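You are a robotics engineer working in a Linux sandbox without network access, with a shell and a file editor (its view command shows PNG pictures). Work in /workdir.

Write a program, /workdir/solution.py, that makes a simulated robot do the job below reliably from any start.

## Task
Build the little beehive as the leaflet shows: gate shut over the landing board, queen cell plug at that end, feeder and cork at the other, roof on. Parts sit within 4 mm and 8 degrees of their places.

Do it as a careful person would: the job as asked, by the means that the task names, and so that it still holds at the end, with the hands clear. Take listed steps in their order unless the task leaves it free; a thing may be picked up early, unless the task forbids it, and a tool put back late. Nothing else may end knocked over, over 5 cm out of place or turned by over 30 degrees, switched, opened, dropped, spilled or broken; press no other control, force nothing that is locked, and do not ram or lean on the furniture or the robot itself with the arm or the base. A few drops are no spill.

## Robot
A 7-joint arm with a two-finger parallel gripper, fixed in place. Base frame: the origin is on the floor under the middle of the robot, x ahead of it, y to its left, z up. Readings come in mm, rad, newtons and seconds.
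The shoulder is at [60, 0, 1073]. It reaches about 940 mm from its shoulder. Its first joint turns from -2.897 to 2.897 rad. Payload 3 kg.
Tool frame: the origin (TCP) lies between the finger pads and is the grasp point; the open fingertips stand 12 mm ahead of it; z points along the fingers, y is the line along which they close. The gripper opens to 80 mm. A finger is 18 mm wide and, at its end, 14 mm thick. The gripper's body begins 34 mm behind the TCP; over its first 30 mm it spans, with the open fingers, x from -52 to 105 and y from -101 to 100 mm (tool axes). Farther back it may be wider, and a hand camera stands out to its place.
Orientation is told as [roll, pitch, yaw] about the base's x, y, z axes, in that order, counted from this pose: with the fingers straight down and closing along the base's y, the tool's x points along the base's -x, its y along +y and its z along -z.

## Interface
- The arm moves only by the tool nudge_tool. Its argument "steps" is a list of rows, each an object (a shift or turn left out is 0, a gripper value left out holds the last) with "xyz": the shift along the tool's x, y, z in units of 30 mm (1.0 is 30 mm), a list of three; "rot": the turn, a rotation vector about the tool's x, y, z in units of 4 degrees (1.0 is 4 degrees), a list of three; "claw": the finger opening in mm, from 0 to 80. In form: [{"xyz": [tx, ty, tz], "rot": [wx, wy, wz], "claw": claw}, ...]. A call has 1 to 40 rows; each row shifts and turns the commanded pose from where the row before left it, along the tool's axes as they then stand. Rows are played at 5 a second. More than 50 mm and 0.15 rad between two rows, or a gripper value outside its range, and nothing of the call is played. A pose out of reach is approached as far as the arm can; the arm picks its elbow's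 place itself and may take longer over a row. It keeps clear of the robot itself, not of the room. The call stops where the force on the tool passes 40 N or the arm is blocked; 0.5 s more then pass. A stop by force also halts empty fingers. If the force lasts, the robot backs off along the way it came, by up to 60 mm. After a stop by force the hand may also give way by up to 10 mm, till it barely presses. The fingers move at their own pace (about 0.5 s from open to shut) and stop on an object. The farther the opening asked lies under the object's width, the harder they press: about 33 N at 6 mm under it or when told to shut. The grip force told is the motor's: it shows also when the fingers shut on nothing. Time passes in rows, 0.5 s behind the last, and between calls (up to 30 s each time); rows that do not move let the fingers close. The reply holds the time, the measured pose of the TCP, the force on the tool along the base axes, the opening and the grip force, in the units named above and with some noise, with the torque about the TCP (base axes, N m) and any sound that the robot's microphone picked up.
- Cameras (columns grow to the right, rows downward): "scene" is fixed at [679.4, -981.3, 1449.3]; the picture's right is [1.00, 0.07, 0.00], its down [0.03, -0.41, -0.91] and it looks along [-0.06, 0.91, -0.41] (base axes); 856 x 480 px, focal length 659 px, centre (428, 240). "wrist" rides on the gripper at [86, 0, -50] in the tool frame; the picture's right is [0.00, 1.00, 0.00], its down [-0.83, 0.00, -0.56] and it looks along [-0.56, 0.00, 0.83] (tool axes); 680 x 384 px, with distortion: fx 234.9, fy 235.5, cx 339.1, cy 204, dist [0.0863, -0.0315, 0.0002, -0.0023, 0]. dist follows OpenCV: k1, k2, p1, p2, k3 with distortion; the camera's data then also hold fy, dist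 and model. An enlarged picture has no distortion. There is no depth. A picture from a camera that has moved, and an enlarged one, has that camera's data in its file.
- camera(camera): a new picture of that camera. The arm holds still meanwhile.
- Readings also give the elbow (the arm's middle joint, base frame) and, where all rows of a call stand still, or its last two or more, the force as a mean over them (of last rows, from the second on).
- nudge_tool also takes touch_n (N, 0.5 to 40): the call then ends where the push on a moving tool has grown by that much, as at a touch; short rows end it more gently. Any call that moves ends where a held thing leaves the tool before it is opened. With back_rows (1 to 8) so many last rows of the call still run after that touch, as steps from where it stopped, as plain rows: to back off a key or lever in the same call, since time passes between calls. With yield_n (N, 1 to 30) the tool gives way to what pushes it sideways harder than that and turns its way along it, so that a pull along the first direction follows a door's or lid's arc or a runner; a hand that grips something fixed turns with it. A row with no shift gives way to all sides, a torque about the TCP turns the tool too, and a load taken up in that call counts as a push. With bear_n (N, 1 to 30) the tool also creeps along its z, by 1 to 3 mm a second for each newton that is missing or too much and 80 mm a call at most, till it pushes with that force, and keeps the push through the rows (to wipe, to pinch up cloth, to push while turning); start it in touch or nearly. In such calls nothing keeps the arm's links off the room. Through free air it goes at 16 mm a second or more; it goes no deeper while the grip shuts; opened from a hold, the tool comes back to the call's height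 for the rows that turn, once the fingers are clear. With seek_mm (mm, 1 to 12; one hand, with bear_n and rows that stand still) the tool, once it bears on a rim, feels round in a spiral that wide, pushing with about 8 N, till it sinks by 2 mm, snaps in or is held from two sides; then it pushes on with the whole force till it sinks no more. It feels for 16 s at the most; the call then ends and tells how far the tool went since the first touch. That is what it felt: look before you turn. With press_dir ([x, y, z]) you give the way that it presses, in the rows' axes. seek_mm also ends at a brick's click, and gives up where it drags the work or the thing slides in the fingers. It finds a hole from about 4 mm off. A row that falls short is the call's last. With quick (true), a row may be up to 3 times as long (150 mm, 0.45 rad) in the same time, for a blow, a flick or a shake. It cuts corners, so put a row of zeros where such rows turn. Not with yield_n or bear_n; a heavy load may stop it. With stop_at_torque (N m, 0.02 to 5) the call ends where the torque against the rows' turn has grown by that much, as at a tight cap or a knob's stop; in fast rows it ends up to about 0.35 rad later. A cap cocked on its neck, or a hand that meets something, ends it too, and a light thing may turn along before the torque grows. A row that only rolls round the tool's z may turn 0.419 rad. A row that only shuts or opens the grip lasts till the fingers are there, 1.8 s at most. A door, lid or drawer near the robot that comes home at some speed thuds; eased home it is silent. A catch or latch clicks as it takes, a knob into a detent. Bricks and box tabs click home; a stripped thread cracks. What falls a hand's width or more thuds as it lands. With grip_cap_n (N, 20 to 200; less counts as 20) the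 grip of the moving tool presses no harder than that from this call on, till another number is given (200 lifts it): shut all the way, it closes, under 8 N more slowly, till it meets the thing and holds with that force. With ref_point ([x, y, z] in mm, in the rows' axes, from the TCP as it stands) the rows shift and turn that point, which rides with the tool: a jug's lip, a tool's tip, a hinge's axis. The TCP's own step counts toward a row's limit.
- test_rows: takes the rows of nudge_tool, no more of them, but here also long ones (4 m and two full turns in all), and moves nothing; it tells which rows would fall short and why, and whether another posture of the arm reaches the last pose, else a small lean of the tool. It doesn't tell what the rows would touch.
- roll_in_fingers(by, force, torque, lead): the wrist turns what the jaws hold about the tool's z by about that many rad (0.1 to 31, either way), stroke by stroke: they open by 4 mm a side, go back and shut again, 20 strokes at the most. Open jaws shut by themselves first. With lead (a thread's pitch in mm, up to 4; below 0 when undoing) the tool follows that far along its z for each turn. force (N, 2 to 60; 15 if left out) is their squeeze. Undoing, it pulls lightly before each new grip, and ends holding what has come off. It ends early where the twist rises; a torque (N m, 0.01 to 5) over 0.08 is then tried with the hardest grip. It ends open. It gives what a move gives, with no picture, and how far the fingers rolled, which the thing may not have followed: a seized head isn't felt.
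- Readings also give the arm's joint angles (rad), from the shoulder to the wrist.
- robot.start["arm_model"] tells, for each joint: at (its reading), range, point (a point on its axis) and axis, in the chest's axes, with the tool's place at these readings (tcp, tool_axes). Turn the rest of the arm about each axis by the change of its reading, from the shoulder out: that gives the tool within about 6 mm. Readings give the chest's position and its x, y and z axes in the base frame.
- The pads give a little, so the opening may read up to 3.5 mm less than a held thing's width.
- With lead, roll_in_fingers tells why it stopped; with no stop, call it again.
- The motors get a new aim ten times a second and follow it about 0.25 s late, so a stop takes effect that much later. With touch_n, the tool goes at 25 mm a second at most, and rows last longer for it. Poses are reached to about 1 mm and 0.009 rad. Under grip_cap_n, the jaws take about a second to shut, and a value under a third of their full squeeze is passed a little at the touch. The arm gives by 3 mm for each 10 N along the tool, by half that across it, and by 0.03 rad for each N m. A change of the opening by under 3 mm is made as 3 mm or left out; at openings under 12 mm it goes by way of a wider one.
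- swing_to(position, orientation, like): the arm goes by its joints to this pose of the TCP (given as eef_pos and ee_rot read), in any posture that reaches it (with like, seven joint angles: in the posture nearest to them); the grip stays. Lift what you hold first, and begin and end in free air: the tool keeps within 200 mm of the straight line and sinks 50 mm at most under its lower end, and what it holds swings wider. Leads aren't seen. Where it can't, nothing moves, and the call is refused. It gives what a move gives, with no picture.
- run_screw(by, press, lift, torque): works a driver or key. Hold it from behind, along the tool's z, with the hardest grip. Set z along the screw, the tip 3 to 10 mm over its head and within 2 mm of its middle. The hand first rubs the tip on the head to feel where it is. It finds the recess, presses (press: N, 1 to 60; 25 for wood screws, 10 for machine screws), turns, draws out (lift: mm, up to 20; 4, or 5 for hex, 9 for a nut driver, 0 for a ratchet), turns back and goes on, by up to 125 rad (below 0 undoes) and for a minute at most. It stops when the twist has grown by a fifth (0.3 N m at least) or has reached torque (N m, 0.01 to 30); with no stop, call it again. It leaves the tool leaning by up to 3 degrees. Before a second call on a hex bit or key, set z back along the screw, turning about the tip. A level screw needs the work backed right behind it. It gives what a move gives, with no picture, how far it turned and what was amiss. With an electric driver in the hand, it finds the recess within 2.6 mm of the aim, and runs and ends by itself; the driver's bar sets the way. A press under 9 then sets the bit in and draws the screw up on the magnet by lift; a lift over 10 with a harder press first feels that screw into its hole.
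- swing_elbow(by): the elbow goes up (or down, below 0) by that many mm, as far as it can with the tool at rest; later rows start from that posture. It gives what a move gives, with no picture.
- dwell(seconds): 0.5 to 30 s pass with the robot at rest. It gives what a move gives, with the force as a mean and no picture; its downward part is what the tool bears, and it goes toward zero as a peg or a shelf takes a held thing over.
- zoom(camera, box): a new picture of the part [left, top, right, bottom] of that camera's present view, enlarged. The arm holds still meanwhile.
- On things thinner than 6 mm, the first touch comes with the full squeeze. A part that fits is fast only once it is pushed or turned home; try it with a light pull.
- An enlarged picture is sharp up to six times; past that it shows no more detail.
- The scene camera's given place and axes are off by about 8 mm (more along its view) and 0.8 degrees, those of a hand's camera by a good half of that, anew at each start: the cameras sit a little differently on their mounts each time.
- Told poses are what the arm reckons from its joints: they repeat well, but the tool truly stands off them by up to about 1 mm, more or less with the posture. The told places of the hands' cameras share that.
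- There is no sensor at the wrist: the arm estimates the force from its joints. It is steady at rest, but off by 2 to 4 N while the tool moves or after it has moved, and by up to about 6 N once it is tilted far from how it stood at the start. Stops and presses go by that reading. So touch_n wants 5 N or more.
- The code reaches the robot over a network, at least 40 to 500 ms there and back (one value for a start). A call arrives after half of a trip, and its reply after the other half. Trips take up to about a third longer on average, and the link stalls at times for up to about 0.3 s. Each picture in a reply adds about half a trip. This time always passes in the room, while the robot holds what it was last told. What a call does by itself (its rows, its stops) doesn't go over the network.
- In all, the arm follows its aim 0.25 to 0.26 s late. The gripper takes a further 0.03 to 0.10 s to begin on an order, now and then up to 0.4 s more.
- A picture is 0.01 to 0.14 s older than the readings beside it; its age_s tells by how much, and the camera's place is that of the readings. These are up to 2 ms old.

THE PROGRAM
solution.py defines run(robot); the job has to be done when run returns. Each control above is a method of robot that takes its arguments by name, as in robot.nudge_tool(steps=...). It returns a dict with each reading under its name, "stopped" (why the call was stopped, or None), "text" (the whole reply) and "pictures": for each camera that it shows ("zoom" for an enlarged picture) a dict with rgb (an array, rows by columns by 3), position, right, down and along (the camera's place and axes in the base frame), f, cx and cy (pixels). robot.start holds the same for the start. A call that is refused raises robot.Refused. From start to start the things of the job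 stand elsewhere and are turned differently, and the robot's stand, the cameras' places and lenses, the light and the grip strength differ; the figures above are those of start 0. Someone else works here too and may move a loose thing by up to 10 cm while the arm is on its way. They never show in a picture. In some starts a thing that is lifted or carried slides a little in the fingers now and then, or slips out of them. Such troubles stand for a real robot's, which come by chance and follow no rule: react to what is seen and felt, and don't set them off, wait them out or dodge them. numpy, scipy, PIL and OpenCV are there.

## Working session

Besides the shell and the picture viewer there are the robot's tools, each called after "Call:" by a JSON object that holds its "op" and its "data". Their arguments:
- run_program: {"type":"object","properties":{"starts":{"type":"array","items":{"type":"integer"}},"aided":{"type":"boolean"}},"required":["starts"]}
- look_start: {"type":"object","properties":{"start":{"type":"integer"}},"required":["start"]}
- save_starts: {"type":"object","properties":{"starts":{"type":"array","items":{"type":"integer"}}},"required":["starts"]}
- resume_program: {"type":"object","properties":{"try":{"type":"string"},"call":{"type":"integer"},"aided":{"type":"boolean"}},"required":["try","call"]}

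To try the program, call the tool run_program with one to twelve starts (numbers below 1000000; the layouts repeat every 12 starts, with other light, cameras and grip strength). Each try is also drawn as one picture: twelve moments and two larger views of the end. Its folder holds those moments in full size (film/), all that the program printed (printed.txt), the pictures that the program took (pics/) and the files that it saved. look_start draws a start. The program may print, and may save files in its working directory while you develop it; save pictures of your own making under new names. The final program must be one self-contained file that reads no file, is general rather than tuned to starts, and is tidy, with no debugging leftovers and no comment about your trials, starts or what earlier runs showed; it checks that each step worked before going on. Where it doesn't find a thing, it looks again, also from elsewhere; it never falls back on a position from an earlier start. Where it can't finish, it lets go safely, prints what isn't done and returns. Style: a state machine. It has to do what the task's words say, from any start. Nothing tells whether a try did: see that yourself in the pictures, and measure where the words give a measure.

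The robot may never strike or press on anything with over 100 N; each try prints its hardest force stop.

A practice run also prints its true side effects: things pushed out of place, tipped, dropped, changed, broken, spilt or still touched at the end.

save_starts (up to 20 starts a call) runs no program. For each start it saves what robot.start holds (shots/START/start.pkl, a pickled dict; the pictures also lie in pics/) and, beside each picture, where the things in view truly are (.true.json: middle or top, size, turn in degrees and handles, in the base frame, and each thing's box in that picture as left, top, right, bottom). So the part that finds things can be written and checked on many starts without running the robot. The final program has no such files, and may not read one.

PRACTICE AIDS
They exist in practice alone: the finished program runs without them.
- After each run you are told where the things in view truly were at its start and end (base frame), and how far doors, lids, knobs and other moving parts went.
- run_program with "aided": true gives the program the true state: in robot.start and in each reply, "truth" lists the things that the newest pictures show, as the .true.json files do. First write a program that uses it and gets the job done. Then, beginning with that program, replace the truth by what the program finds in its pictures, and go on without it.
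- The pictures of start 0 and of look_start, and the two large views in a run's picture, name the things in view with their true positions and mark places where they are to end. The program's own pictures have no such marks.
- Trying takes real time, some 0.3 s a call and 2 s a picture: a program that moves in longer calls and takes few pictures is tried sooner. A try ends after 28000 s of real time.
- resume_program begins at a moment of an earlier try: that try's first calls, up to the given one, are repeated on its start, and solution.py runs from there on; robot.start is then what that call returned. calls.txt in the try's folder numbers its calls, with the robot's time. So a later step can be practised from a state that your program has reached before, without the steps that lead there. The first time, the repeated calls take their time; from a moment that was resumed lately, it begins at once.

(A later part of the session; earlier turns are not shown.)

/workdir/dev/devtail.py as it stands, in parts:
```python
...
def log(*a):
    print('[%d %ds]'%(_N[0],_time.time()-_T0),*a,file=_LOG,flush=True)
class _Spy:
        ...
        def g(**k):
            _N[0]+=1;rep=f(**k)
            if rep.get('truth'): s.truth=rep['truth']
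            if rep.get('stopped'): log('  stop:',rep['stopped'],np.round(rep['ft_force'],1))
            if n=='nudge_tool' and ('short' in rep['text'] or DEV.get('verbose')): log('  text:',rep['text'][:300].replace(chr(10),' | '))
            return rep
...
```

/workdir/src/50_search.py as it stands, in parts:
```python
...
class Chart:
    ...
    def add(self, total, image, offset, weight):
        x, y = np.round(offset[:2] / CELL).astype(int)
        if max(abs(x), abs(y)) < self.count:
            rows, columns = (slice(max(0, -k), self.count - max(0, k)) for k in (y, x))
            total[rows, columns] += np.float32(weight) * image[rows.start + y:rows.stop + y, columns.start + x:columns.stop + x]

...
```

```bash
cd /workdir; cat runs/0{19,20,23}*/log.txt | grep -e "text:" -e "stop:" | sed -e 's/^\[[0-9]* [0-9]*s\] *//' -e 's/[-0-9.]\+/N/g' -e 's/\[.*//' | cut -c1-260 | sort | uniq -c | sort -rn | head -12; sed -n '/STATE press queen/,/STATE recover/p' runs/023_start62/log.txt | cut -c1-210 | head -12
```

```text
    470 stop: stopped in row N: the force on the tool changed by as much as was asked; the commanded pose now lies on the row's line, as far along as the tool got 
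     16 text: time: N | eef_pos: 
      7 stop: stopped in row N: the held thing left the tool; the commanded pose is now the measured one 
      2 stop: stopped in row N: the force on the tool passed its limit at N N (the readings are from after the stop); the commanded pose is now the measured one 
      1 stop: stopped in row N: the arm was blocked; the commanded pose is now the measured one 
      1 stop: stopped in row N: the arm was blocked (forearm on something outside); the commanded pose is now the measured one 
[539 1166s] STATE press queen cell plug
[543 1174s]   off [ 42.29 601.29 885.6   -0.    -0.    52.8 ] [ -0.1   -0.37 -12.3    0.69  -0.17  -0.2 ] [206.  59. 156.] [ 0.47  0.4   0.28  2.03 -0.17  0.73 -0.81]
[543 1174s]   pressed [-5.2 -4.8 23.8] [-0.1  -0.37 -2.67  0.69 -0.17 -0.2 ]
[544 1176s]   off [ 42.29 601.29 955.23   0.    -0.    52.8 ] [ 0.41  0.68 12.23 -0.4  -0.    0.26] [198.  67. 156.] [ 0.45  0.32  0.3   2.   -0.12  0.84 -0.84]
[544 1176s] SETBACK the arm did not arrive (out of reach)
[544 1176s] STATE recover queen cell plug
```

```bash
cd /workdir; grep -h "measure hive" runs/023*/log.txt | sed -e 's/ \+/ /g' -e 's/\[ /[/g' | awk -F'[][]' '{print $8, $9}' | awk '{printf "%s %s %s %s | ", $1,$2,$3,$4} NR%5==0{print ""}'
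```

```text
-0.1 0.06 -0.11 0.2 | -0.03 0.49 -0.09 0.2 | 0.49 -0.56 -0.2 0.1 | 0.02 -0.35 -0.7 0.3 | 0.64 0.01 0.87 1.5 | 
-0.9 13.17 10.51 0.9 | -0.31 -0.56 0.58 0.1 | -0.19 -0.75 0.15 0.2 | -0. -0.26 -0.02 0.2 | -1.77 -10.81 9.54 0.1 | 
-1.8 0.15 -0.34 0.8 | 0.29 17.73 0.05 0.3 | -0.13 -0.47 0.57 0.2 | -0.74 -0.2 0.19 0.8 | 0.9 1.42 -1.73 2.0 | 
-0.17 0.36 0.37 0.1 | 0.08 0.01 0.26 0.1 | -0.26 0.22 0.56 0.2 | -0.19 -0.44 -0.45 0.5 | -0.42 0.22 16.67 5.7 | 
0.47 -0.01 13.8 5.4 | 3.79 -0. 14. 5.7 | 4.59 -0.23 13.31 5.7 | -0.55 -0.36 -0.05 0.3 | -0.33 -0.43 0.18 0.2 | 
0.52 -0.57 -0.39 0.1 | -0.93 -0.35 -0.03 0.3 | 0.28 -0.51 -1.11 1.2 | -0.05 14.01 10.79 0.3 | -0.48 -0.57 0.6 0.2 | 
-0.02 0.14 0.17 0.4 | -0.65 0.64 0.74 0.2 | 0.07 -11.06 9.78 0.3 | -0.12 0.2 -0.04 0.6 | -0.33 16.54 0.18 0.3 | 
-0.31 -0.54 0.31 0.3 | 0.17 0.07 0.2 0.4 | 1.6 0.4 -2.37 0.1 | 0.36 0.4 0.32 0.1 | 0.3 -0.21 0.25 0.3 | 
0.21 0.18 0.14 0.1 | -0.19 0.27 0.33 0.6 | -0.43 -0.87 -0.05 0.5 | 0.66 14.52 10.96 0.3 | 0.82 1.26 0.82 1.8 | 
0.43 -0.53 1.29 0.1 | 0.64 0.39 0.81 0.4 | 1.37 -10.65 10.33 0.6 | 0.93 -0.4 0.28 0.3 | 0.03 17.41 0.16 0.2 | 
0.06 0.05 0.45 0.3 | -0.25 -0.64 0.12 0.1 | 0.62 -0.34 0.04 0.2 | 0.41 0.95 -0.39 0.2 | 0.01 -0.3 -0.56 0.3 | 
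-0.81 0.9 -0.65 0.4 | -0.18 0.42 0.39 1.5 | 0.33 14.95 10.14 0.3 | 0.46 1.12 0.06 2.2 | 0.36 -0.64 0.73 0.3 | 
0.11 0.13 1.16 0.6 | 0.66 -10.79 9.54 0.7 | 1.68 -0.89 0.42 0.5 | -0.11 16.69 0.32 0.3 | -0.27 -0.39 0.31 0.4 | 
0.47 -0.21 0.2 0.6 | 1.52 0.02 -2.56 0.4 | 0.39 -0.25 -0.02 0.4 | -0.07 0.1 0.26 0.2 | 0.36 -0.3 0.39 0.4 | 
-0.51 -0.12 -0.64 0.2 | 0.63 0.4 -0.39 0.3 | 0.71 0.62 -0.37 0.2 | 0.28 0.1 0.03 0.4 | -0.62 0.58 -0.84 0.6 | 
-0.58 0.87 -0.74 1.9 | -1.03 14.6 10.61 0.2 | -1.74 1.35 0.68 2.6 | -0.8 -0.23 0.96 0.8 | -0.48 0.49 0.94 0.7 | 
0.56 -10.61 10.19 0.8 | 0.02 -0.65 -0.12 0.1 | 0.44 16.97 0.21 0.5 | 0.21 1. 0.42 0.2 | 0.5 0.4 0.46 0.2 | 
-0.18 0.36 -1.49 2.9 | 0.6 0.03 -0.09 0.2 | 0.18 0.24 -0.02 0.2 | 0.06 0.3 0.06 0.1 | 0.1 0.61 -0.39 0.3 | 
1.58 -0.25 4.76 1.3 | -0.18 -0.29 -0.04 1.0 | 0.77 13.97 10.42 0.3 | 1.06 1.02 0.27 1.8 | 0.72 0.06 0.77 0.4 | 
0.02 -0.26 0.76 0.4 | 0.56 -11.6 10.31 0.3 | 0.2 -0.6 -0.18 0.2 | -0.37 17.14 0.35 0.0 | -0.34 -0.38 0.07 0.2 | 
-0.01 -1.02 0.52 0.1 | -1.31 1.25 -2.05 0.2 | 0.21 0.09 -0.18 0.1 | 0.24 0.85 -0.43 0.2 | -0.11 -0.46 -0.61 0.1 | 
-0.39 -0.75 -1.01 0.4 | -1.02 -0.18 -0.8 0.6 | -1.21 13.91 10.78 0.5 | -2.52 -0.35 0.64 0.1 | 0.69 0.39 -0.29 0.3 | 
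0.51 0.41 -0.05 0.3 | 0.05 -0.29 -0.25 0.2 | -0.28 0.64 -1.05 0.4 | 0.8 0. 0.06 2.0 | 0.53 14.9 10.24 0.3 | 
0.91 1.61 -0.25 2.5 | 0.26 -0.01 0.05 0.3 | -0.34 0.18 -0.12 0.4 | -0.48 -12. 8.89 0.1 | 0.2 -0.88 -0.03 0.1 | 
0.55 17.16 0.19 0.3 | 0.42 -0.31 0.02 0.5 | 0.06 -0.15 -0.06 0.6 | -0.6 1.31 -2.35 4.5 | -0.11 0.81 -2.01 0.1 | 
-1.69 -6.13 2.24 0.2 | -0.44 0.25 0.04 0.4 | -0.6 0.27 -0.44 0.3 | -0.41 -0.26 -0.18 0.4 | 0.19 0.36 -0.59 0.3 | 
0.35 -0.21 1.45 0.2 | -0.04 14.08 10.33 0.6 | -0.09 -0.27 0.54 0.2 | 0.13 -0.08 0.71 0.1 | -0.13 0.26 0.03 0.3 | 
-1.05 -10.69 9.57 0.3 | -1.46 0.44 -0.09 0.5 | -0.03 17.37 0.1 0.2 | 0.06 -0.37 0.28 0.1 | 0.22 0.03 0.12 0.3 | 
0.14 -1.04 -2.52 0.3 | 
```

```bash
cd /workdir; cat > dev/grips.py <<'E'
import sys,re,glob,numpy as np
np.set_printoptions(precision=1,suppress=True,linewidth=220)
for f in sorted(glob.glob(f'/workdir/runs/{sys.argv[1]}*/log.txt')):
    step=None;g=None;out=[];seen=set()
    for l in open(f):
        if 'STATE insert' in l: step=l.split('insert ')[1].strip()
        if '  line' in l: g=np.array(l.split('grip [')[1].split(']')[0].split(),float)
        if '  down' in l and step not in seen and any(k in step for k in('wall','d frame')):
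            h=float(l.split('height ')[1].split()[0])
            if h<6: seen.add(step);out.append('%4.1f %4.1f %4.1f h%4.1f'%(*g[:3],h))
    t=[l for l in open(f) if '  table' in l][0].split()[3:5]
    print(f[-10:-8],'%.1f %.1f'%tuple(map(float,t)),' | '.join(out))
E
python3 dev/grips.py 023
```

```text
60 738.6 740.5 -0.3  0.1  0.4 h 0.7 | -0.4  0.2  0.2 h 0.5 | -0.1 -0.0 -0.1 h 0.8 |  0.1  0.1  0.3 h-0.4 |  0.5  0.1 -0.4 h 2.9 | -0.4  0.0 -1.2 h 1.7
61 738.5 740.6  0.1 -0.6  0.3 h 0.9 | -0.1 -0.6  0.1 h 0.9 | -0.6 -0.6  1.9 h 0.8 | -1.3 -0.8  0.6 h 0.2
62 737.4 740.2 -0.1  0.7  0.2 h 1.2 | -0.0  0.6  0.3 h 0.9 | -0.1  0.5  0.5 h 0.8 | -0.3  0.6 -0.1 h-0.2 | 17.3  0.6  0.3 h 1.4 |  0.3  0.7 -1.1 h 1.5
63 737.2 740.7 -0.2  0.1  0.2 h 0.8 | -0.1 -0.0  0.0 h 0.5 |  0.3  0.0  0.1 h 0.3 | -0.1  0.1  0.1 h-0.0 | -0.0  0.1  2.0 h 2.8 | -0.1  0.0 -1.2 h 2.2
64 737.6 740.2 -0.2 -0.4  0.9 h 0.4 | -0.4 -0.3  0.8 h 0.1 |  0.6 -0.3  0.1 h 0.7 | -1.1 -0.3  0.1 h-0.5 | -0.3 -0.4  0.5 h 1.1 | -0.5 -0.3 -0.4 h 1.3
65 736.5 740.7 -0.3 -0.2 -0.5 h 0.1 |  0.4 -0.2  1.1 h 0.3 |  0.5 -0.0 -0.4 h 1.1 |  1.3  0.5 -1.5 h 2.8
66 737.0 739.5 -0.1  0.7 -0.2 h 0.8 |  0.4  0.6 -0.4 h-0.1 | -0.4  0.7 -0.4 h 0.9 | -0.3  0.7  0.5 h 0.1 |  0.6  0.7  0.5 h 1.8 |  0.3  0.7  0.3 h 1.3
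67 738.5 740.5 -0.3 -0.2  1.0 h 0.7 | -0.5 -0.5  1.0 h 0.4 |  0.4 -0.5 -0.2 h 0.7 |  0.0 -0.4  0.5 h-0.0 | -0.3 -0.5 -0.6 h 1.2 | -0.3 -0.5 -0.4 h 1.2
68 737.0 740.1 -0.7 -0.3  0.7 h 0.3 | -0.3 -0.4  0.5 h 0.1 |  0.2 -0.3  0.4 h 1.2 | -0.4 -0.2  0.0 h 0.0
69 736.8 739.7 -0.1  0.4  0.8 h 0.3 |  0.1  0.4  0.8 h-0.1 |  0.3  0.4 -0.3 h 0.5 | -0.4  0.4  0.0 h 0.1 |  0.1  0.6 -1.7 h 1.4 |  0.1  0.5  3.2 h 1.2
70 738.8 738.8 -0.0  0.2 -0.2 h 1.9
71 737.0 740.1 -1.0  0.5  0.1 h 0.6 | -0.1  0.5 -0.2 h 0.9 | -1.1  0.8  0.9 h-0.3 |  0.8  0.6 -0.2 h-0.3 |  0.4  0.5  0.2 h 1.5 | -0.0  0.2  0.1 h 1.2
```

```bash
cd /workdir; sed -n '1,200p' runs/023_start70/log.txt | grep -v -e found -e elbow | sed -e 's/ \+/ /g' -e 's/\[ /[/g' | cut -c1-170 | head -48; grep -n "passed its" runs/023_start70/log.txt | cut -c1-200;  grep -B8 "passed its" runs/023_start70/log.txt | cut -c1-160
```

```text
[0 0s] STATE survey None
[32 333s] table 738.8043136499504 738.8043136499504 [('hive', array([618., 311., 822.])), ('easel', array([880., 544., 883.])), ('roof', array([923., 181., 765.])), ('sid
[32 338s] STATE choose None
[32 338s] CHECKPOINT 32 0 table 738.8
[32 338s] STATE locate first side wall
[32 338s] STATE plan first side wall
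[33 340s] route hold [0. 0. 97.8 0. 180. 0. ] tool polar [48.12 594.2 837.07 0. -0.01 86.86] berth hive [24.04 674.71 860.45 0. -0. 21.51]
[33 340s] STATE grasp first side wall
[37 344s] sight side 1.23 [-0.07 -0.5 -0.2 -0.12 0.05 -0.03]
[40 347s] gap 10.7
[41 349s] STATE carry first side wall
[42 355s] STATE insert first side wall
[44 357s] line 148 miss [0.91 2.26] [-0.88 1.94 -0.53 0.26 0.33 -0.29] merit 0.80 grip [-0.02 0.24 0.3 -0.05 0.16 -0.07] anchor 0.10 [0.93 0.13 0.69]
[46 360s] line 148 miss [4.45 1.05] [-4.37 0.15 -0.24 0.24 0.31 -0.8 ] merit 0.82 grip [-0.02 0.25 0.29 -0.06 0.15 -0.08] anchor 0.11 [-0.14 2.97 0.52]
[48 363s] line 148 miss [2.26 1.18] [-2.24 -1.14 0.34 0.04 -0.18 0.03] merit 0.83 grip [-0.03 0.24 0.29 -0.06 0.13 -0.07] anchor 0.11 [-1.2 1.28 -0.35]
[50 365s] line 148 miss [3.86 3.22] [-3.84 -3.11 -0.05 0.02 -0.16 0.1 ] merit 0.82 grip [-0.04 0.23 0.29 -0.05 0.14 -0.06] anchor 0.13 [-2.52 3.04 -0.08]
[52 368s] line 148 miss [1.79 3.08] [-1.72 -2.35 -0.16 0.03 -0.14 0.65] merit 0.82 grip [-0.02 0.23 0.29 -0.04 0.15 -0.05] anchor 0.13 [-1.29 0.95 -0.56]
[54 371s] line 132 miss [0.64 4.17] [-0.54 -3.15 0.82 -0.21 0.49 0.91] merit 0.84 grip [-0.04 0.24 0.29 -0.05 0.12 -0.07] anchor 0.12 [-2.81 0.56 -0.74]
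[56 374s] line 132 miss [0.43 1.23] [0.43 -1.22 -0.56 0.07 -0.12 -0. ] merit 0.84 grip [-0.01 0.24 0.27 -0.06 0.14 -0.07] anchor 0.13 [-0.67 -0.1 -0.09]
[58 376s] line 132 miss [0.71 1.13] [0.7 -1. -0.85 0.08 -0.12 0.11] merit 0.84 grip [-0.02 0.25 0.27 -0.07 0.14 -0.07] anchor 0.13 [-0.68 0.4 -0.14]
[60 378s] line 132 miss [0.65 1.03] [0.64 -0.94 0.15 0.07 -0.1 0.07] merit 0.84 grip [0. 0.25 0.25 -0.07 0.15 -0.07] anchor 0.13 [-0.07 -0.16 0.04]
[62 381s] line 132 miss [0.34 1.52] [0.29 -1.02 0.01 0.07 -0.12 0.44] merit 0.82 grip [-0.01 0.25 0.25 -0.08 0.12 -0.08] anchor 0.12 [-1.34 0.41 -0.38]
[63 383s] stop: stopped in row 3: the force on the tool changed by as much as was asked; the commanded pose now lies on the row's line, as far along as the tool got [-1.1
[63 383s] off [24.96 679.21 857.43 0. -0.01 19.88] [-0.87 -0.12 -131.56 -0.02 0.04 -0.07] [129. 63. 139.] [0.27 0.48 0.2 1.63 -0.1 1.04 -0.29]
[63 383s] down (0, 0) height 128.6 [-1.1 0. 0.9]
[66 386s] line 132 miss [0.64 0.74] [-0.6 -0.27 -0.34 -0.35 0.13 -0.42] merit 0.77 grip [-0.02 0.24 0.24 -0.09 0.17 -0.06] anchor 0.12 [0.69 -0.31 0.36]
[68 389s] line 132 miss [0.33 0.55] [-0.32 0.47 0.4 0.08 -0.04 0.07] merit 0.79 grip [0. 0.25 0.23 -0.1 0.18 -0.08] anchor 0.12 [0.03 -0.2 0.05]
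[69 391s] stop: stopped in row 3: the force on the tool changed by as much as was asked; the commanded pose now lies on the row's line, as far along as the tool got [-0.4
[69 391s] off [25.03 679.1 857.45 0. -0.01 19.85] [-0.67 0.04 -131.55 -0.02 0.05 -0.05] [129. 63. 139.] [0.27 0.48 0.2 1.63 -0.1 1.04 -0.29]
[69 391s] down (0.7, 0) height 128.5 [-0.4 -0.1 0.9]
[72 394s] line 132 miss [1.04 1.5 ] [0.98 -0.85 0.02 0.12 -0.02 0.57] merit 0.76 grip [0.04 0.26 0.14 -0.13 0.19 -0.09] anchor 0.12 [-1.32 0.54 -0.5 ]
[74 397s] line 132 miss [0.45 0.8 ] [0.43 -0.65 -0.1 0.13 0.03 0.13] merit 0.73 grip [0.03 0.25 0.19 -0.12 0.22 -0.09] anchor 0.12 [-0.17 -0.28 -0.07]
[76 400s] line 132 miss [0.68 1.55] [-0.63 -1.07 -0.16 -0.32 0.24 -0.43] merit 0.75 grip [0.01 0.24 0.2 -0.11 0.22 -0.07] anchor 0.10 [-0.05 -0.06 0.04]
[78 403s] line 132 miss [0.69 1.59] [-0.64 -1.1 -0.01 0.11 0.04 0.43] merit 0.80 grip [-0. 0.23 0.21 -0.1 0.22 -0.05] anchor 0.12 [-1.11 1.04 -0.37]
[80 405s] line 132 miss [0.28 1.61] [0.21 -0.81 -0.07 0.11 0.04 0.7 ] merit 0.81 grip [0. 0.23 0.2 -0.09 0.22 -0.04] anchor 0.12 [-0.66 -0.37 -0.3 ]
[81 407s] stop: stopped in row 3: the force on the tool changed by as much as was asked; the commanded pose now lies on the row's line, as far along as the tool got [-0.8
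[81 407s] off [25.15 677.18 857.2 0. -0.01 19.19] [-1.01 0.23 -131.29 -0. 0.03 -0.06] [131. 63. 138.] [0.27 0.47 0.2 1.64 -0.1 1.04 -0.28]
[81 407s] down (-0.7, 0) height 128.3 [-0.8 -0.7 1.5]
[84 410s] line 132 miss [0.55 1.79] [-0.53 -1.66 0.02 -0.33 0.26 -0.11] merit 0.78 grip [-0.01 0.22 0.14 -0.1 0.24 -0.03] anchor 0.12 [-1.01 0.6 -0.04]
[86 413s] line 132 miss [0.1 1.37] [0.09 -1.23 1.18 0.12 0.04 0.12] merit 0.78 grip [0.01 0.22 0.13 -0.1 0.22 -0.04] anchor 0.11 [-1.15 0.43 -0.23]
[88 415s] line 132 miss [0.21 1.85] [-0.16 -1.29 -0.21 0.11 0.05 0.49] merit 0.77 grip [-0.01 0.22 0.15 -0.1 0.23 -0.04] anchor 0.11 [-1.17 -0.05 -0.37]
[90 418s] line 132 miss [0.04 1.16] [0.03 -1.11 -0.41 0.1 0.06 0.04] merit 0.76 grip [-0. 0.23 0.13 -0.1 0.22 -0.04] anchor 0.11 [-0.96 0.14 -0.06]
[92 420s] line 132 miss [0.07 1.24] [0.06 -1.13 -0.27 0.1 0.04 0.09] merit 0.77 grip [0.01 0.23 0.13 -0.1 0.2 -0.04] anchor 0.11 [-0.03 0.05 -0.05]
[93 422s] stop: stopped in row 3: the force on the tool changed by as much as was asked; the commanded pose now lies on the row's line, as far along as the tool got [-1.9
[93 422s] off [25.56 676.54 856.87 0. -0.01 17.43] [-0.55 -0.09 -131.83 -0.01 0.01 0.02] [132. 63. 137.] [0.28 0.47 0.19 1.64 -0.1 1.04 -0.25]
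[93 422s] down (0, 0.7) height 128.8 [-1.9 0.1 1.1]
[96 426s] line 132 miss [0.7 1.94] [0.63 -1.12 -0.04 -0.1 -0.31 0.73] merit 0.79 grip [-0.06 0.22 0.08 -0.11 0.31 -0.03] anchor 0.11 [-1.27 0.28 -0.63]
[98 428s] line 132 miss [0.23 0.16] [-0.22 -0.01 -0.24 0.1 0.13 0.13] merit 0.77 grip [-0.03 0.21 0.05 -0.11 0.28 -0.03] anchor 0.11 [-0.29 0.56 0.07]
85:[123 462s]   stop: stopped in row 3: the force on the tool passed its limit at 40 N (the readings are from after the stop); the commanded pose is now the measured one [-2.  -1.9  1.5]
[111 446s]   stop: stopped in row 3: the force on the tool changed by as much as was asked; the commanded pose now lies on the row's line, as far along as the t
[111 446s]   off [ 25.9  678.07 856.1    0.    -0.01  16.11] [  -2.07    0.09 -132.08   -0.08   -0.14    0.01] [132.  62. 135.] [ 0.29  0.47  0.19  1.65 -0.1   
[111 446s]   down (1.3, 0) height 129.1 [-1.9 -1.4  2.2]
[114 450s]   line 132 miss [0.22 2.54] [ 0.11 -1.54 -0.04  0.07  0.26  0.88] merit 0.65 grip [-0.38  0.15 -0.   -0.05  0.59  0.08] anchor 0.11 [-2.22  0.31 -0.6
[116 453s]   line 132 miss [0.42 1.46] [-0.41 -1.3  -0.1   0.07  0.27  0.13] merit 0.68 grip [-0.37  0.16 -0.   -0.05  0.6   0.07] anchor 0.11 [-1.   -0.01 -0.1
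[118 455s]   line 132 miss [1.97 2.18] [ 1.91 -1.55  0.74 -0.09 -0.21  0.57] merit 0.66 grip [-0.36  0.15 -0.02 -0.06  0.59  0.08] anchor 0.10 [-0.72 -0.73 -0.4
[120 458s]   line 132 miss [1.3  1.82] [ 1.27 -1.47 -0.22 -0.1  -0.2   0.31] merit 0.67 grip [-0.37  0.16 -0.02 -0.06  0.59  0.07] anchor 0.10 [-0.71 -0.31 -0.2
[122 461s]   line 132 miss [0.06 1.06] [ 0.01 -0.7  -0.41  0.05  0.26  0.32] merit 0.69 grip [-0.35  0.16 -0.03 -0.06  0.58  0.06] anchor 0.10 [-0.76 -0.03 -0. 
[123 462s]   stop: stopped in row 3: the force on the tool passed its limit at 40 N (the readings are from after the stop); the commanded pose is now the measur
```

```bash
cd /workdir; grep -h -A1 "text:" runs/0{19,20,23}*/log.txt | cut -c1-330 | head -8; grep -rhoi ".\{80\}short.\{200\}" runs/*/printed.txt runs/*/log.txt 2>/dev/null | cut -c1-330 | head -5; grep -h "  off " runs/023*/log.txt | wc -l;  grep -h -B1 "  off " runs/023*/log.txt | grep -v -e "  off " -e "stop:" -e "^--" | cut -c1-100 | head -20
```

```text
[170 561s]   text: time: 316.1 | eef_pos: [369.9, 329.8, 974.8] | ee_rot: [-0.623, 0.093, 2.758] | ft_force: [-1.6, -1.0, 0.0] | moment: [-0.47, -0.22, -0.22] | finger_gap: 35.3 | grasp_force: 21.9 | joint angles: [-0.759, 0.681, 1.859, 2.597, 1.573, -0.574, -3.643] | elbow: [246.2, -67.0, 1333.1] | out of reach, approached as f
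[170 561s]   off [ 45.59 771.18 992.32  -0.03  -0.8  177.61] [-233.92    3.79 -217.68    2.38  -15.89   67.24] (np.float64(158.28843814399545), np.float64(31.394110817610567))
--
[171 562s]   text: time: 316.9 | eef_pos: [368.4, 330.2, 979.1] | ee_rot: [-0.63, 0.098, 2.758] | ft_force: [-0.9, -0.6, 0.1] | moment: [-0.4, -0.16, -0.15] | finger_gap: 35.3 | grasp_force: 22.1 | joint angles: [-0.77, 0.686, 1.878, 2.602, 1.569, -0.581, -3.636] | elbow: [244.0, -69.1, 1333.1] | out of reach, approached as far 
[171 562s]   off [ 46.79 452.35 986.07   0.15  -0.61 112.95] [-2.18  4.12  5.41  0.4   0.23 -0.17] (np.float64(455.0404494177036), np.float64(96.05303539152459))
--
[172 565s]   text: time: 318.9 | eef_pos: [345.5, 304.7, 987.0] | ee_rot: [-0.63, 0.199, 2.842] | ft_force: [-2.5, -0.4, -0.3] | moment: [-0.48, -0.29, -0.07] | finger_gap: 35.3 | grasp_force: 22.4 | joint angles: [-0.953, 0.66, 2.073, 2.74, 1.532, -0.567, -3.644] | elbow: [213.2, -90.9, 1347.0] | out of reach, approached as far
[172 565s]   off [ 45.59 771.18 992.32  -0.03  -0.8  177.61] [-249.39    5.37 -251.33    3.08  -13.03   60.  ] (np.float64(158.28843814399545), np.float64(31.394110817610567))
'stopped': None, 'text': 'would fall short: row 1 (row 1: the arm is stretched; short by 134.0 mm and 0.122 rad; no clear posture reaches the last pose from here)', 'would fall short': 'row 1 (row 1: the arm is stretched; short by 134.0 mm and 0.122 rad; no clear posture reaches the l
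327
[539 1166s] STATE press queen cell plug
[543 1174s]   pressed [-5.2 -4.8 23.8] [-0.1  -0.37 -2.67  0.69 -0.17 -0.2 ]
[125 490s]   down (0, 0) height 2.8 [0.3 0.8 1.5]
[126 492s]   down (0, 0) height 2.7 [ 0.1 -1.6 10.5]
```

```bash
cd /workdir && wc -l src/*.py dev/devtail.py
```

```text
   227 src/10_geometry.py
   131 src/20_parts.py
   176 src/30_arm.py
   286 src/40_vision.py
   206 src/50_search.py
   309 src/60_scene.py
   297 src/70_plan.py
   437 src/80_build.py
    50 dev/devtail.py
  2119 total
```

```bash
cd /workdir && cat src/10_geometry.py src/20_parts.py
```

```text
"""Builds the little beehive.

Lengths are in mm, angles in degrees unless a name says otherwise, and poses
are 4x4 matrices.  Every part has a solid model that is fitted to the edges in
the wrist camera's pictures.  A state machine follows the leaflet's steps and
checks each one in a fresh picture before it goes on.
"""
import dataclasses
import functools
import heapq
import itertools

import cv2
import numpy as np
from scipy.optimize import least_squares
from scipy.spatial.transform import Rotation

# ---------------------------------------------------------------- geometry

UP = np.array([0.0, 0.0, 1.0])


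def shift(x=0.0, y=0.0, z=0.0):
    pose = np.eye(4)
    pose[:3, 3] = x, y, z
    return pose


def twist(six):
    """The pose for a shift (mm) and a rotation vector (rad)."""
    pose = shift(*six[:3])
    pose[:3, :3] = Rotation.from_rotvec(six[3:]).as_matrix()
    return pose


def untwist(pose):
    return np.r_[pose[:3, 3], Rotation.from_matrix(pose[:3, :3]).as_rotvec()]


def turn(axis, degrees):
    i, j = {"x": (1, 2), "y": (2, 0), "z": (0, 1)}[axis]
    c, s = np.cos(np.radians(degrees)), np.sin(np.radians(degrees))
    pose = np.eye(4)
    pose[i, i], pose[i, j], pose[j, i], pose[j, j] = c, -s, s, c
    return pose


def inv(pose):
    back = np.eye(4)
    back[:3, :3] = pose[:3, :3].T
    back[:3, 3] = -pose[:3, :3].T @ pose[:3, 3]
    return back


def apply(pose, points):
    return np.asarray(points, float) @ pose[:3, :3].T + pose[:3, 3]


def unit(vectors):
    return vectors / np.maximum(np.linalg.norm(vectors, axis=-1, keepdims=True), 1e-9)


def cross(a, b):
    return np.array([a[1] * b[2] - a[2] * b[1], a[2] * b[0] - a[0] * b[2], a[0] * b[1] - a[1] * b[0]])


def heading(vector):
    return np.degrees(np.arctan2(vector[1], vector[0]))


def angle_between(a, b):
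    return np.degrees(np.arccos(np.clip(unit(a) @ unit(b), -1, 1)))


def apart(a, b):
    """The distance and the angle between two poses."""
    six = untwist(inv(a) @ b)
    return np.linalg.norm(six[:3]), np.degrees(np.linalg.norm(six[3:]))


def blend(a, b, share):
    """The pose on the straight way from a to b."""
    return a @ twist(untwist(inv(a) @ b) * share)


def raised(pose, height):
    return shift(z=height) @ pose


def levelled(pose):
    """The upright pose with the same place and heading."""
    return shift(*pose[:3, 3]) @ turn("z", heading(pose[:3, 0]))


class Prism:
    """A convex outline drawn out along z, on the way to which it may grow or shrink by the taper."""

    def __init__(self, outline, bottom, top, paint, taper=1.0):
        self.outline, self.paint = np.array(outline, float), paint
        self.bottom, self.top, self.taper = bottom, top, taper
        self.round = len(outline) > 4
        foot = np.c_[self.outline, np.full(len(outline), bottom)]
        sides = unit(np.cross(np.roll(foot, -1, 0) - foot, foot * (taper - 1, taper - 1, 0) + (top - bottom) * UP))
        self.normals = np.vstack([sides, -UP, UP])
        self.offsets = np.r_[(sides * foot).sum(1), -bottom, top]

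    def edges(self):
        """Yields the two ends, the two faces' normals and whether the edge is only a limb."""
        for k, here in enumerate(self.outline):
            there = self.outline[(k + 1) % len(self.outline)]
            side = self.normals[k]
            yield np.r_[here, self.bottom], np.r_[there, self.bottom], side, -UP, False
            yield np.r_[here * self.taper, self.top], np.r_[there * self.taper, self.top], side, UP, False
            before = self.normals[(k - 1) % len(self.outline)]
            yield np.r_[here, self.bottom], np.r_[here * self.taper, self.top], side, before, self.round

    def faces(self, spacing):
        """Yields points spread over the faces, clear of the edges, each with its normal."""
        low, high = np.r_[self.outline.min(0), self.bottom], np.r_[self.outline.max(0), self.top]
        counts = np.maximum(np.round((high - low) / spacing), 1)
        grid = [a + (b - a) * (np.arange(n) + 0.5) / n for a, b, n in zip(low, high, counts)]
        for x, y in itertools.product(*grid[:2]):
            if (self.normals[:-2, :2] @ (x, y) < self.offsets[:-2] - 0.9).all():
                yield np.r_[x, y, self.bottom, -UP]
                yield np.r_[x, y, self.top, UP]
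        for k in range(0, len(self.outline), 3 if self.round else 1):
            here, there = self.outline[k], self.outline[(k + 1) % len(self.outline)]
            count = max(1, round(np.linalg.norm(there - here) / spacing))
            for share, z in itertools.product((np.arange(count) + 0.5) / count, grid[2]):
                yield np.r_[here + share * (there - here), z, self.normals[k]]

    def distance(self, points):
        """A lower bound of the distance from the points; negative inside."""
        return (points @ self.normals.T - self.offsets).max(1)

    def hides(self, points, eye):
        """Which points have this solid between them and the eye."""
        start = points @ self.normals.T - self.offsets + 0.15
        slope = (self.normals @ eye - self.offsets + 0.15) - start
        slope[abs(slope) < 1e-9] = 1e-9
        crossing = -start / slope
        enter = np.where(slope < 0, crossing, 0).max(1)
        leave = np.where(slope > 0, crossing, 1).min(1)
        return enter < leave


def box(x, y, z, paint=None):
    """A box from three ranges; a single number is a width about zero."""
    (x0, x1), (y0, y1), (z0, z1) = (sorted(r) if np.ndim(r) else (-r / 2, r / 2) for r in (x, y, z))
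    return Prism([(x0, y0), (x1, y0), (x1, y1), (x0, y1)], z0, z1, paint)


def disc(diameter, z, paint=None, x=0.0, y=0.0, taper=1.0):
    around = np.linspace(0, 2 * np.pi, 24, endpoint=False)
    return Prism(np.c_[np.cos(around), np.sin(around)] * diameter / 2 + (x, y), *z, paint, taper)


def turned(profile, paint=None):
    """The solids of a turned piece, from its diameters at rising heights."""
    return [disc(a, (low, high), paint, taper=b / a) for (a, low), (b, high) in zip(profile, profile[1:])]


class Shape:
    """A union of prisms, with points along its outer edges, round its marks and over its skin."""

    def __init__(self, solids, paint=None, marks=(), spacing=2.5):
        self.solids, self.marks = solids, marks
        rows = []
        for solid in list(solids) + list(marks):
            for a, b, first, second, limb in solid.edges():
                if solid in marks:
                    if second[2] < 1:
                        continue
                    first = UP
                count = max(1, int(round(np.linalg.norm(b - a) / spacing)))
                for share in (np.arange(count) + 0.5) / count:
                    rows.append(np.r_[a + share * (b - a), unit(b - a), first, second, limb])
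        rows = np.array(rows)
        points, first, second = rows[:, :3], rows[:, 6:9], rows[:, 9:12]
        is_mark = (first == second).all(1)
        outer = np.ones(len(rows), bool)
        for probe in (first + second, first - 0.5 * second, second - 0.5 * first):
            outer &= self.distance(points + 0.1 * probe) > 0
        rows = rows[outer | is_mark]
        self.points, self.tangents = rows[:, :3], rows[:, 3:6]
        self.first, self.second, self.limb = rows[:, 6:9], rows[:, 9:12], rows[:, 12] > 0
        self.low, self.high = self.points.min(0), self.points.max(0)
        self.middle = (self.low + self.high) / 2
        self.radius = np.linalg.norm(self.points - self.middle, axis=1).max()
        faces = [(row, solid.paint or paint) for solid in solids for row in solid.faces(3 * spacing)]
        rows = np.array([row for row, _ in faces])
        outer = self.distance(rows[:, :3] + 0.1 * rows[:, 3:]) > 0
        for mark in marks:
            outer &= mark.distance(rows[:, :3]) > 1
        self.skin, self.normals = rows[outer, :3], rows[outer, 3:]
        self.paints = np.array([name for _, name in faces])[outer]
        self.cloud = np.vstack([self.points[::2], self.skin])

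    def distance(self, points):
        return np.min([solid.distance(points) for solid in self.solids], axis=0)

    def hides(self, points, eye):
        hidden = np.zeros(len(points), bool)
        rays = points - eye
        nearest = np.clip(rays @ (self.middle - eye) / (rays * rays).sum(1), 0, 1)
        near = np.linalg.norm(eye + nearest[:, None] * rays - self.middle, axis=1) < self.radius + 2
        if near.any():
            hidden[near] = np.any([solid.hides(points[near], eye) for solid in self.solids], axis=0)
        return hidden

    def facing(self, eye):
        """Which edge points can show from the eye, if nothing is in between."""
        rays = eye - self.points
        first, second = (rays * self.first).sum(1) > 0, (rays * self.second).sum(1) > 0
        return np.where(self.limb, first != second, first | second)



def separation(a, a_pose, b, b_pose, limit):
    """How far two shapes are apart, up to the limit; negative where they overlap."""
    relative = inv(b_pose) @ a_pose
    if np.linalg.norm(apply(relative, a.middle) - b.middle) < a.radius + b.radius + limit:
        for points, shape in ((apply(relative, a.cloud), b), (apply(inv(relative), b.cloud), a)):
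            near = points[((points > shape.low - max(limit, 0)) & (points < shape.high + max(limit, 0))).all(1)]
            if len(near):
                limit = min(limit, shape.distance(near).min())
    return limit

# ---------------------------------------------------------------- the kit

SIGNS = (1, -1)
RACKS = {"wall rack": {"blue": (0,), "side": (69.8, 139.9)}, "frame rack": {"frame": (-65, 0, 65)}}
RACKED, PEGS = ("side", "blue", "entrance", "frame"), ("plug", "cork")
SMALL = ("stand", *PEGS)
FLOOR_TOP, SIDE_TOP, POST_TOP, BLOCK_TOP = 24.0, 124.0, 152.0, 30.0


def hive_shape():
    solids = [box(162, 178.2, (14, FLOOR_TOP)), box(100, (-119, -89.3), (16, FLOOR_TOP), "yellow")]
    post = [((57.3, 81), (65.3, 89.1)), ((72.3, 81), (59.3, 65.3)),
            ((51.3, 59.75), (59.3, 67.8)), ((51.3, 57.3), (80.3, 89.1))]
    for a, b, (x, y) in itertools.product(SIGNS, SIGNS, post):
        solids.append(box(np.multiply(x, a), np.multiply(y, b), (FLOOR_TOP, POST_TOP)))
    return Shape(solids, "pine")


def side_shape():
    ends = [-64.45] + [y + side for y in (-45, -15, 15, 45) for side in (-5.9, 5.9)] + [64.45]
    teeth = [box(ends[k:k + 2], 10.8, (90, 99.8)) for k in range(0, 10, 2)]
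    return Shape([box(128.9, 10.8, (0, 90))] + teeth, "green")


def entrance_shape():
    solids = [box(112.9, 10.8, (14, 127.9))]
    for a in SIGNS:
        solids += [box((13 * a, 56.45 * a), 10.8, (0, 14)),
                   box((18.8 * a, 26 * a), (-11.9, -5.4), (0, 55.7), "metal"),
                   box((13 * a, 26 * a), (-14.6, -11.9), (0, 55.7), "metal")]
    return Shape(solids, "yellow", spacing=2)


def frame_shape():
    bars = [box((49 * a, 55 * a), 14, (0, 75)) for a in SIGNS]
    return Shape(bars + [box(110, 13.9, (75, 83.8)), box(142, 9.8, (76, 83.8)),
                         box(98, 14, (0, 6)), box(98, 3, (6, 75), "wax")], "pine")


def feeder_shape():
    solids = [box(95, 15, (0, 2))]
    for a in SIGNS:
        solids += [box(99.4, (7.5 * a, 9.7 * a), (0, 83.8)), box((47.5 * a, 49.7 * a), 15, (0, 83.8)),
                   box((49.7 * a, 70.9 * a), 9.8, (76, 83.8))]
    return Shape(solids, "red")


def cover_shape():
    lips = [box((72.6 * a, 80.6 * a), 57.1, (0, 8)) for a in SIGNS]
    return Shape(lips + [box(161.2, 57.1, (8, 15.8))], "oak", [disc(12, (8, 15.8))])


def roof_shape():
    solids = [box(181, 197, (24, 27.8), "metal"), box(69.6, 15.6, (27.8, 52), "teak")]
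    for a in SIGNS:
        solids += [box((83.5 * a, 90.5 * a), 197, (0, 24)), box(167, (91.5 * a, 98.5 * a), (0, 24))]
    return Shape(solids, "rust", spacing=3)


def stand_shape():
    screws = [disc(6.3, (0, 21.5), x=15 * a, y=9 * b) for a in SIGNS for b in SIGNS]
    return Shape([box(50, (3.3 * a, 15 * a), (0, 21.5)) for a in SIGNS], "pine", screws, spacing=2)


def block_shape():
    holes = [disc(12.5, (0, 29.8), x=30 * a) for a in SIGNS]
    screws = [disc(6.3, (0, 29.8), x=52 * a, y=10.8 * a) for a in SIGNS]
    return Shape([box(120, 36, (0, 29.8))], "pine", holes + screws)


def rack_shape(width, ends):
    return Shape([box(width, ends[k:k + 2], (0, 18)) for k in range(0, len(ends), 2)], "pine", spacing=4)


SHAPES = {
    "hive": hive_shape(),
    "side": side_shape(),
    "entrance": entrance_shape(),
    "blue": Shape([box(112.9, 10.8, (0, 127.9))], "blue"),
    "gate": Shape([box(35.9, 5, (0, 89.8)), box(15.8, (-17.6, -2.5), (68, 87.7), "teak")], "metal", spacing=1.5),
    "frame": frame_shape(),
    "feeder": feeder_shape(),
    "cover": cover_shape(),
    "plug": Shape(turned([(20, 0), (20, 12), (17.8, 14)]) + turned([(10, -10), (11, -8), (11, 0)])
                  + turned([(4, -28), (8, -23), (8.6, -10)], "cell"), "amber", spacing=1.5),
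    "cork": Shape(turned([(20.2, 0), (21, 10), (18, 14)]) + turned([(9.2, -8), (11, -5.5), (11, 0)]), "cork", spacing=1.5),
    "roof": roof_shape(),
    "stand": stand_shape(),
    "block": block_shape(),
    "wall rack": rack_shape(109, (-18.4, -6.5, 6.5, 63.3, 76.3, 133.2, 146.6, 214, 245, 256.4)),
    "frame rack": rack_shape(99, (-152, -140.4, -118.8, -73, -56.9, -8.1, 8.1, 56.9, 73.3, 84.7)),
    "leaflet": Shape([box(420, 2, (0, 306))], "metal", spacing=5),
    "easel": Shape([box(470, 4, (0, 330))], "metal", spacing=6),
}


def laid(kind, axis="x", degrees=0):
    """The pose of a thing that is tipped over like this and rests on the plane z = 0."""
    return raised(turn(axis, degrees), -apply(turn(axis, degrees), SHAPES[kind].points)[:, 2].min())


# How things stand on the table, and how else they may be met.
STANCES = {kind: np.eye(4) for kind in SHAPES}
STANCES.update(gate=laid("gate", "x", 77.5), plug=laid("plug", "x", 90), cork=laid("cork", "x", 90),
               leaflet=laid("leaflet", "x", -30))
RESTS = {kind: [stance] for kind, stance in STANCES.items()}
RESTS["gate"] += [laid("gate", "x", 100), laid("gate", "x", -90), np.eye(4)]
LEANS = {"gate": 3, "plug": 0.3, "cork": 0.3, "leaflet": 1, "side": 0.5, "entrance": 0.5, "blue": 0.5, "frame": 0.5}


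def finger_solids(gap, margin=0.0):
    steps = ((0, 14.4, -6, 12, 18), (8, 18, -10, -6, 19), (10, 20.2, -14, -10, 19), (11, 22.3, -18, -14, 20),
             (11, 25.5, -34, -18, 22))
    return [box(width + 2 * margin, np.multiply((gap / 2 + inner - margin, gap / 2 + outer + margin), a),
                (back - margin, front + margin))
            for a in SIGNS for inner, outer, back, front, width in steps]


@functools.lru_cache(None)
def hand_shape(gap):
    """The gripper in the tool frame, with its camera and the wrist behind it."""
    solids = [box(38, 202, (-64, -34)), box(58, 204, (-115, -64)), box((-53, -29), 26, (-81, -43)),
              box((70, 106), 26, (-84, -49)), box((28, 70), 12, (-100, -68)), disc(104, (-260, -115))]
    return Shape(solids + finger_solids(gap), spacing=4)


@functools.lru_cache(None)
def blind_shape(gap):
    """What the gripper hides from its own camera."""
    return Shape([box(42, 204, (-64, -32))] + finger_solids(gap, 1.5), spacing=20)
```

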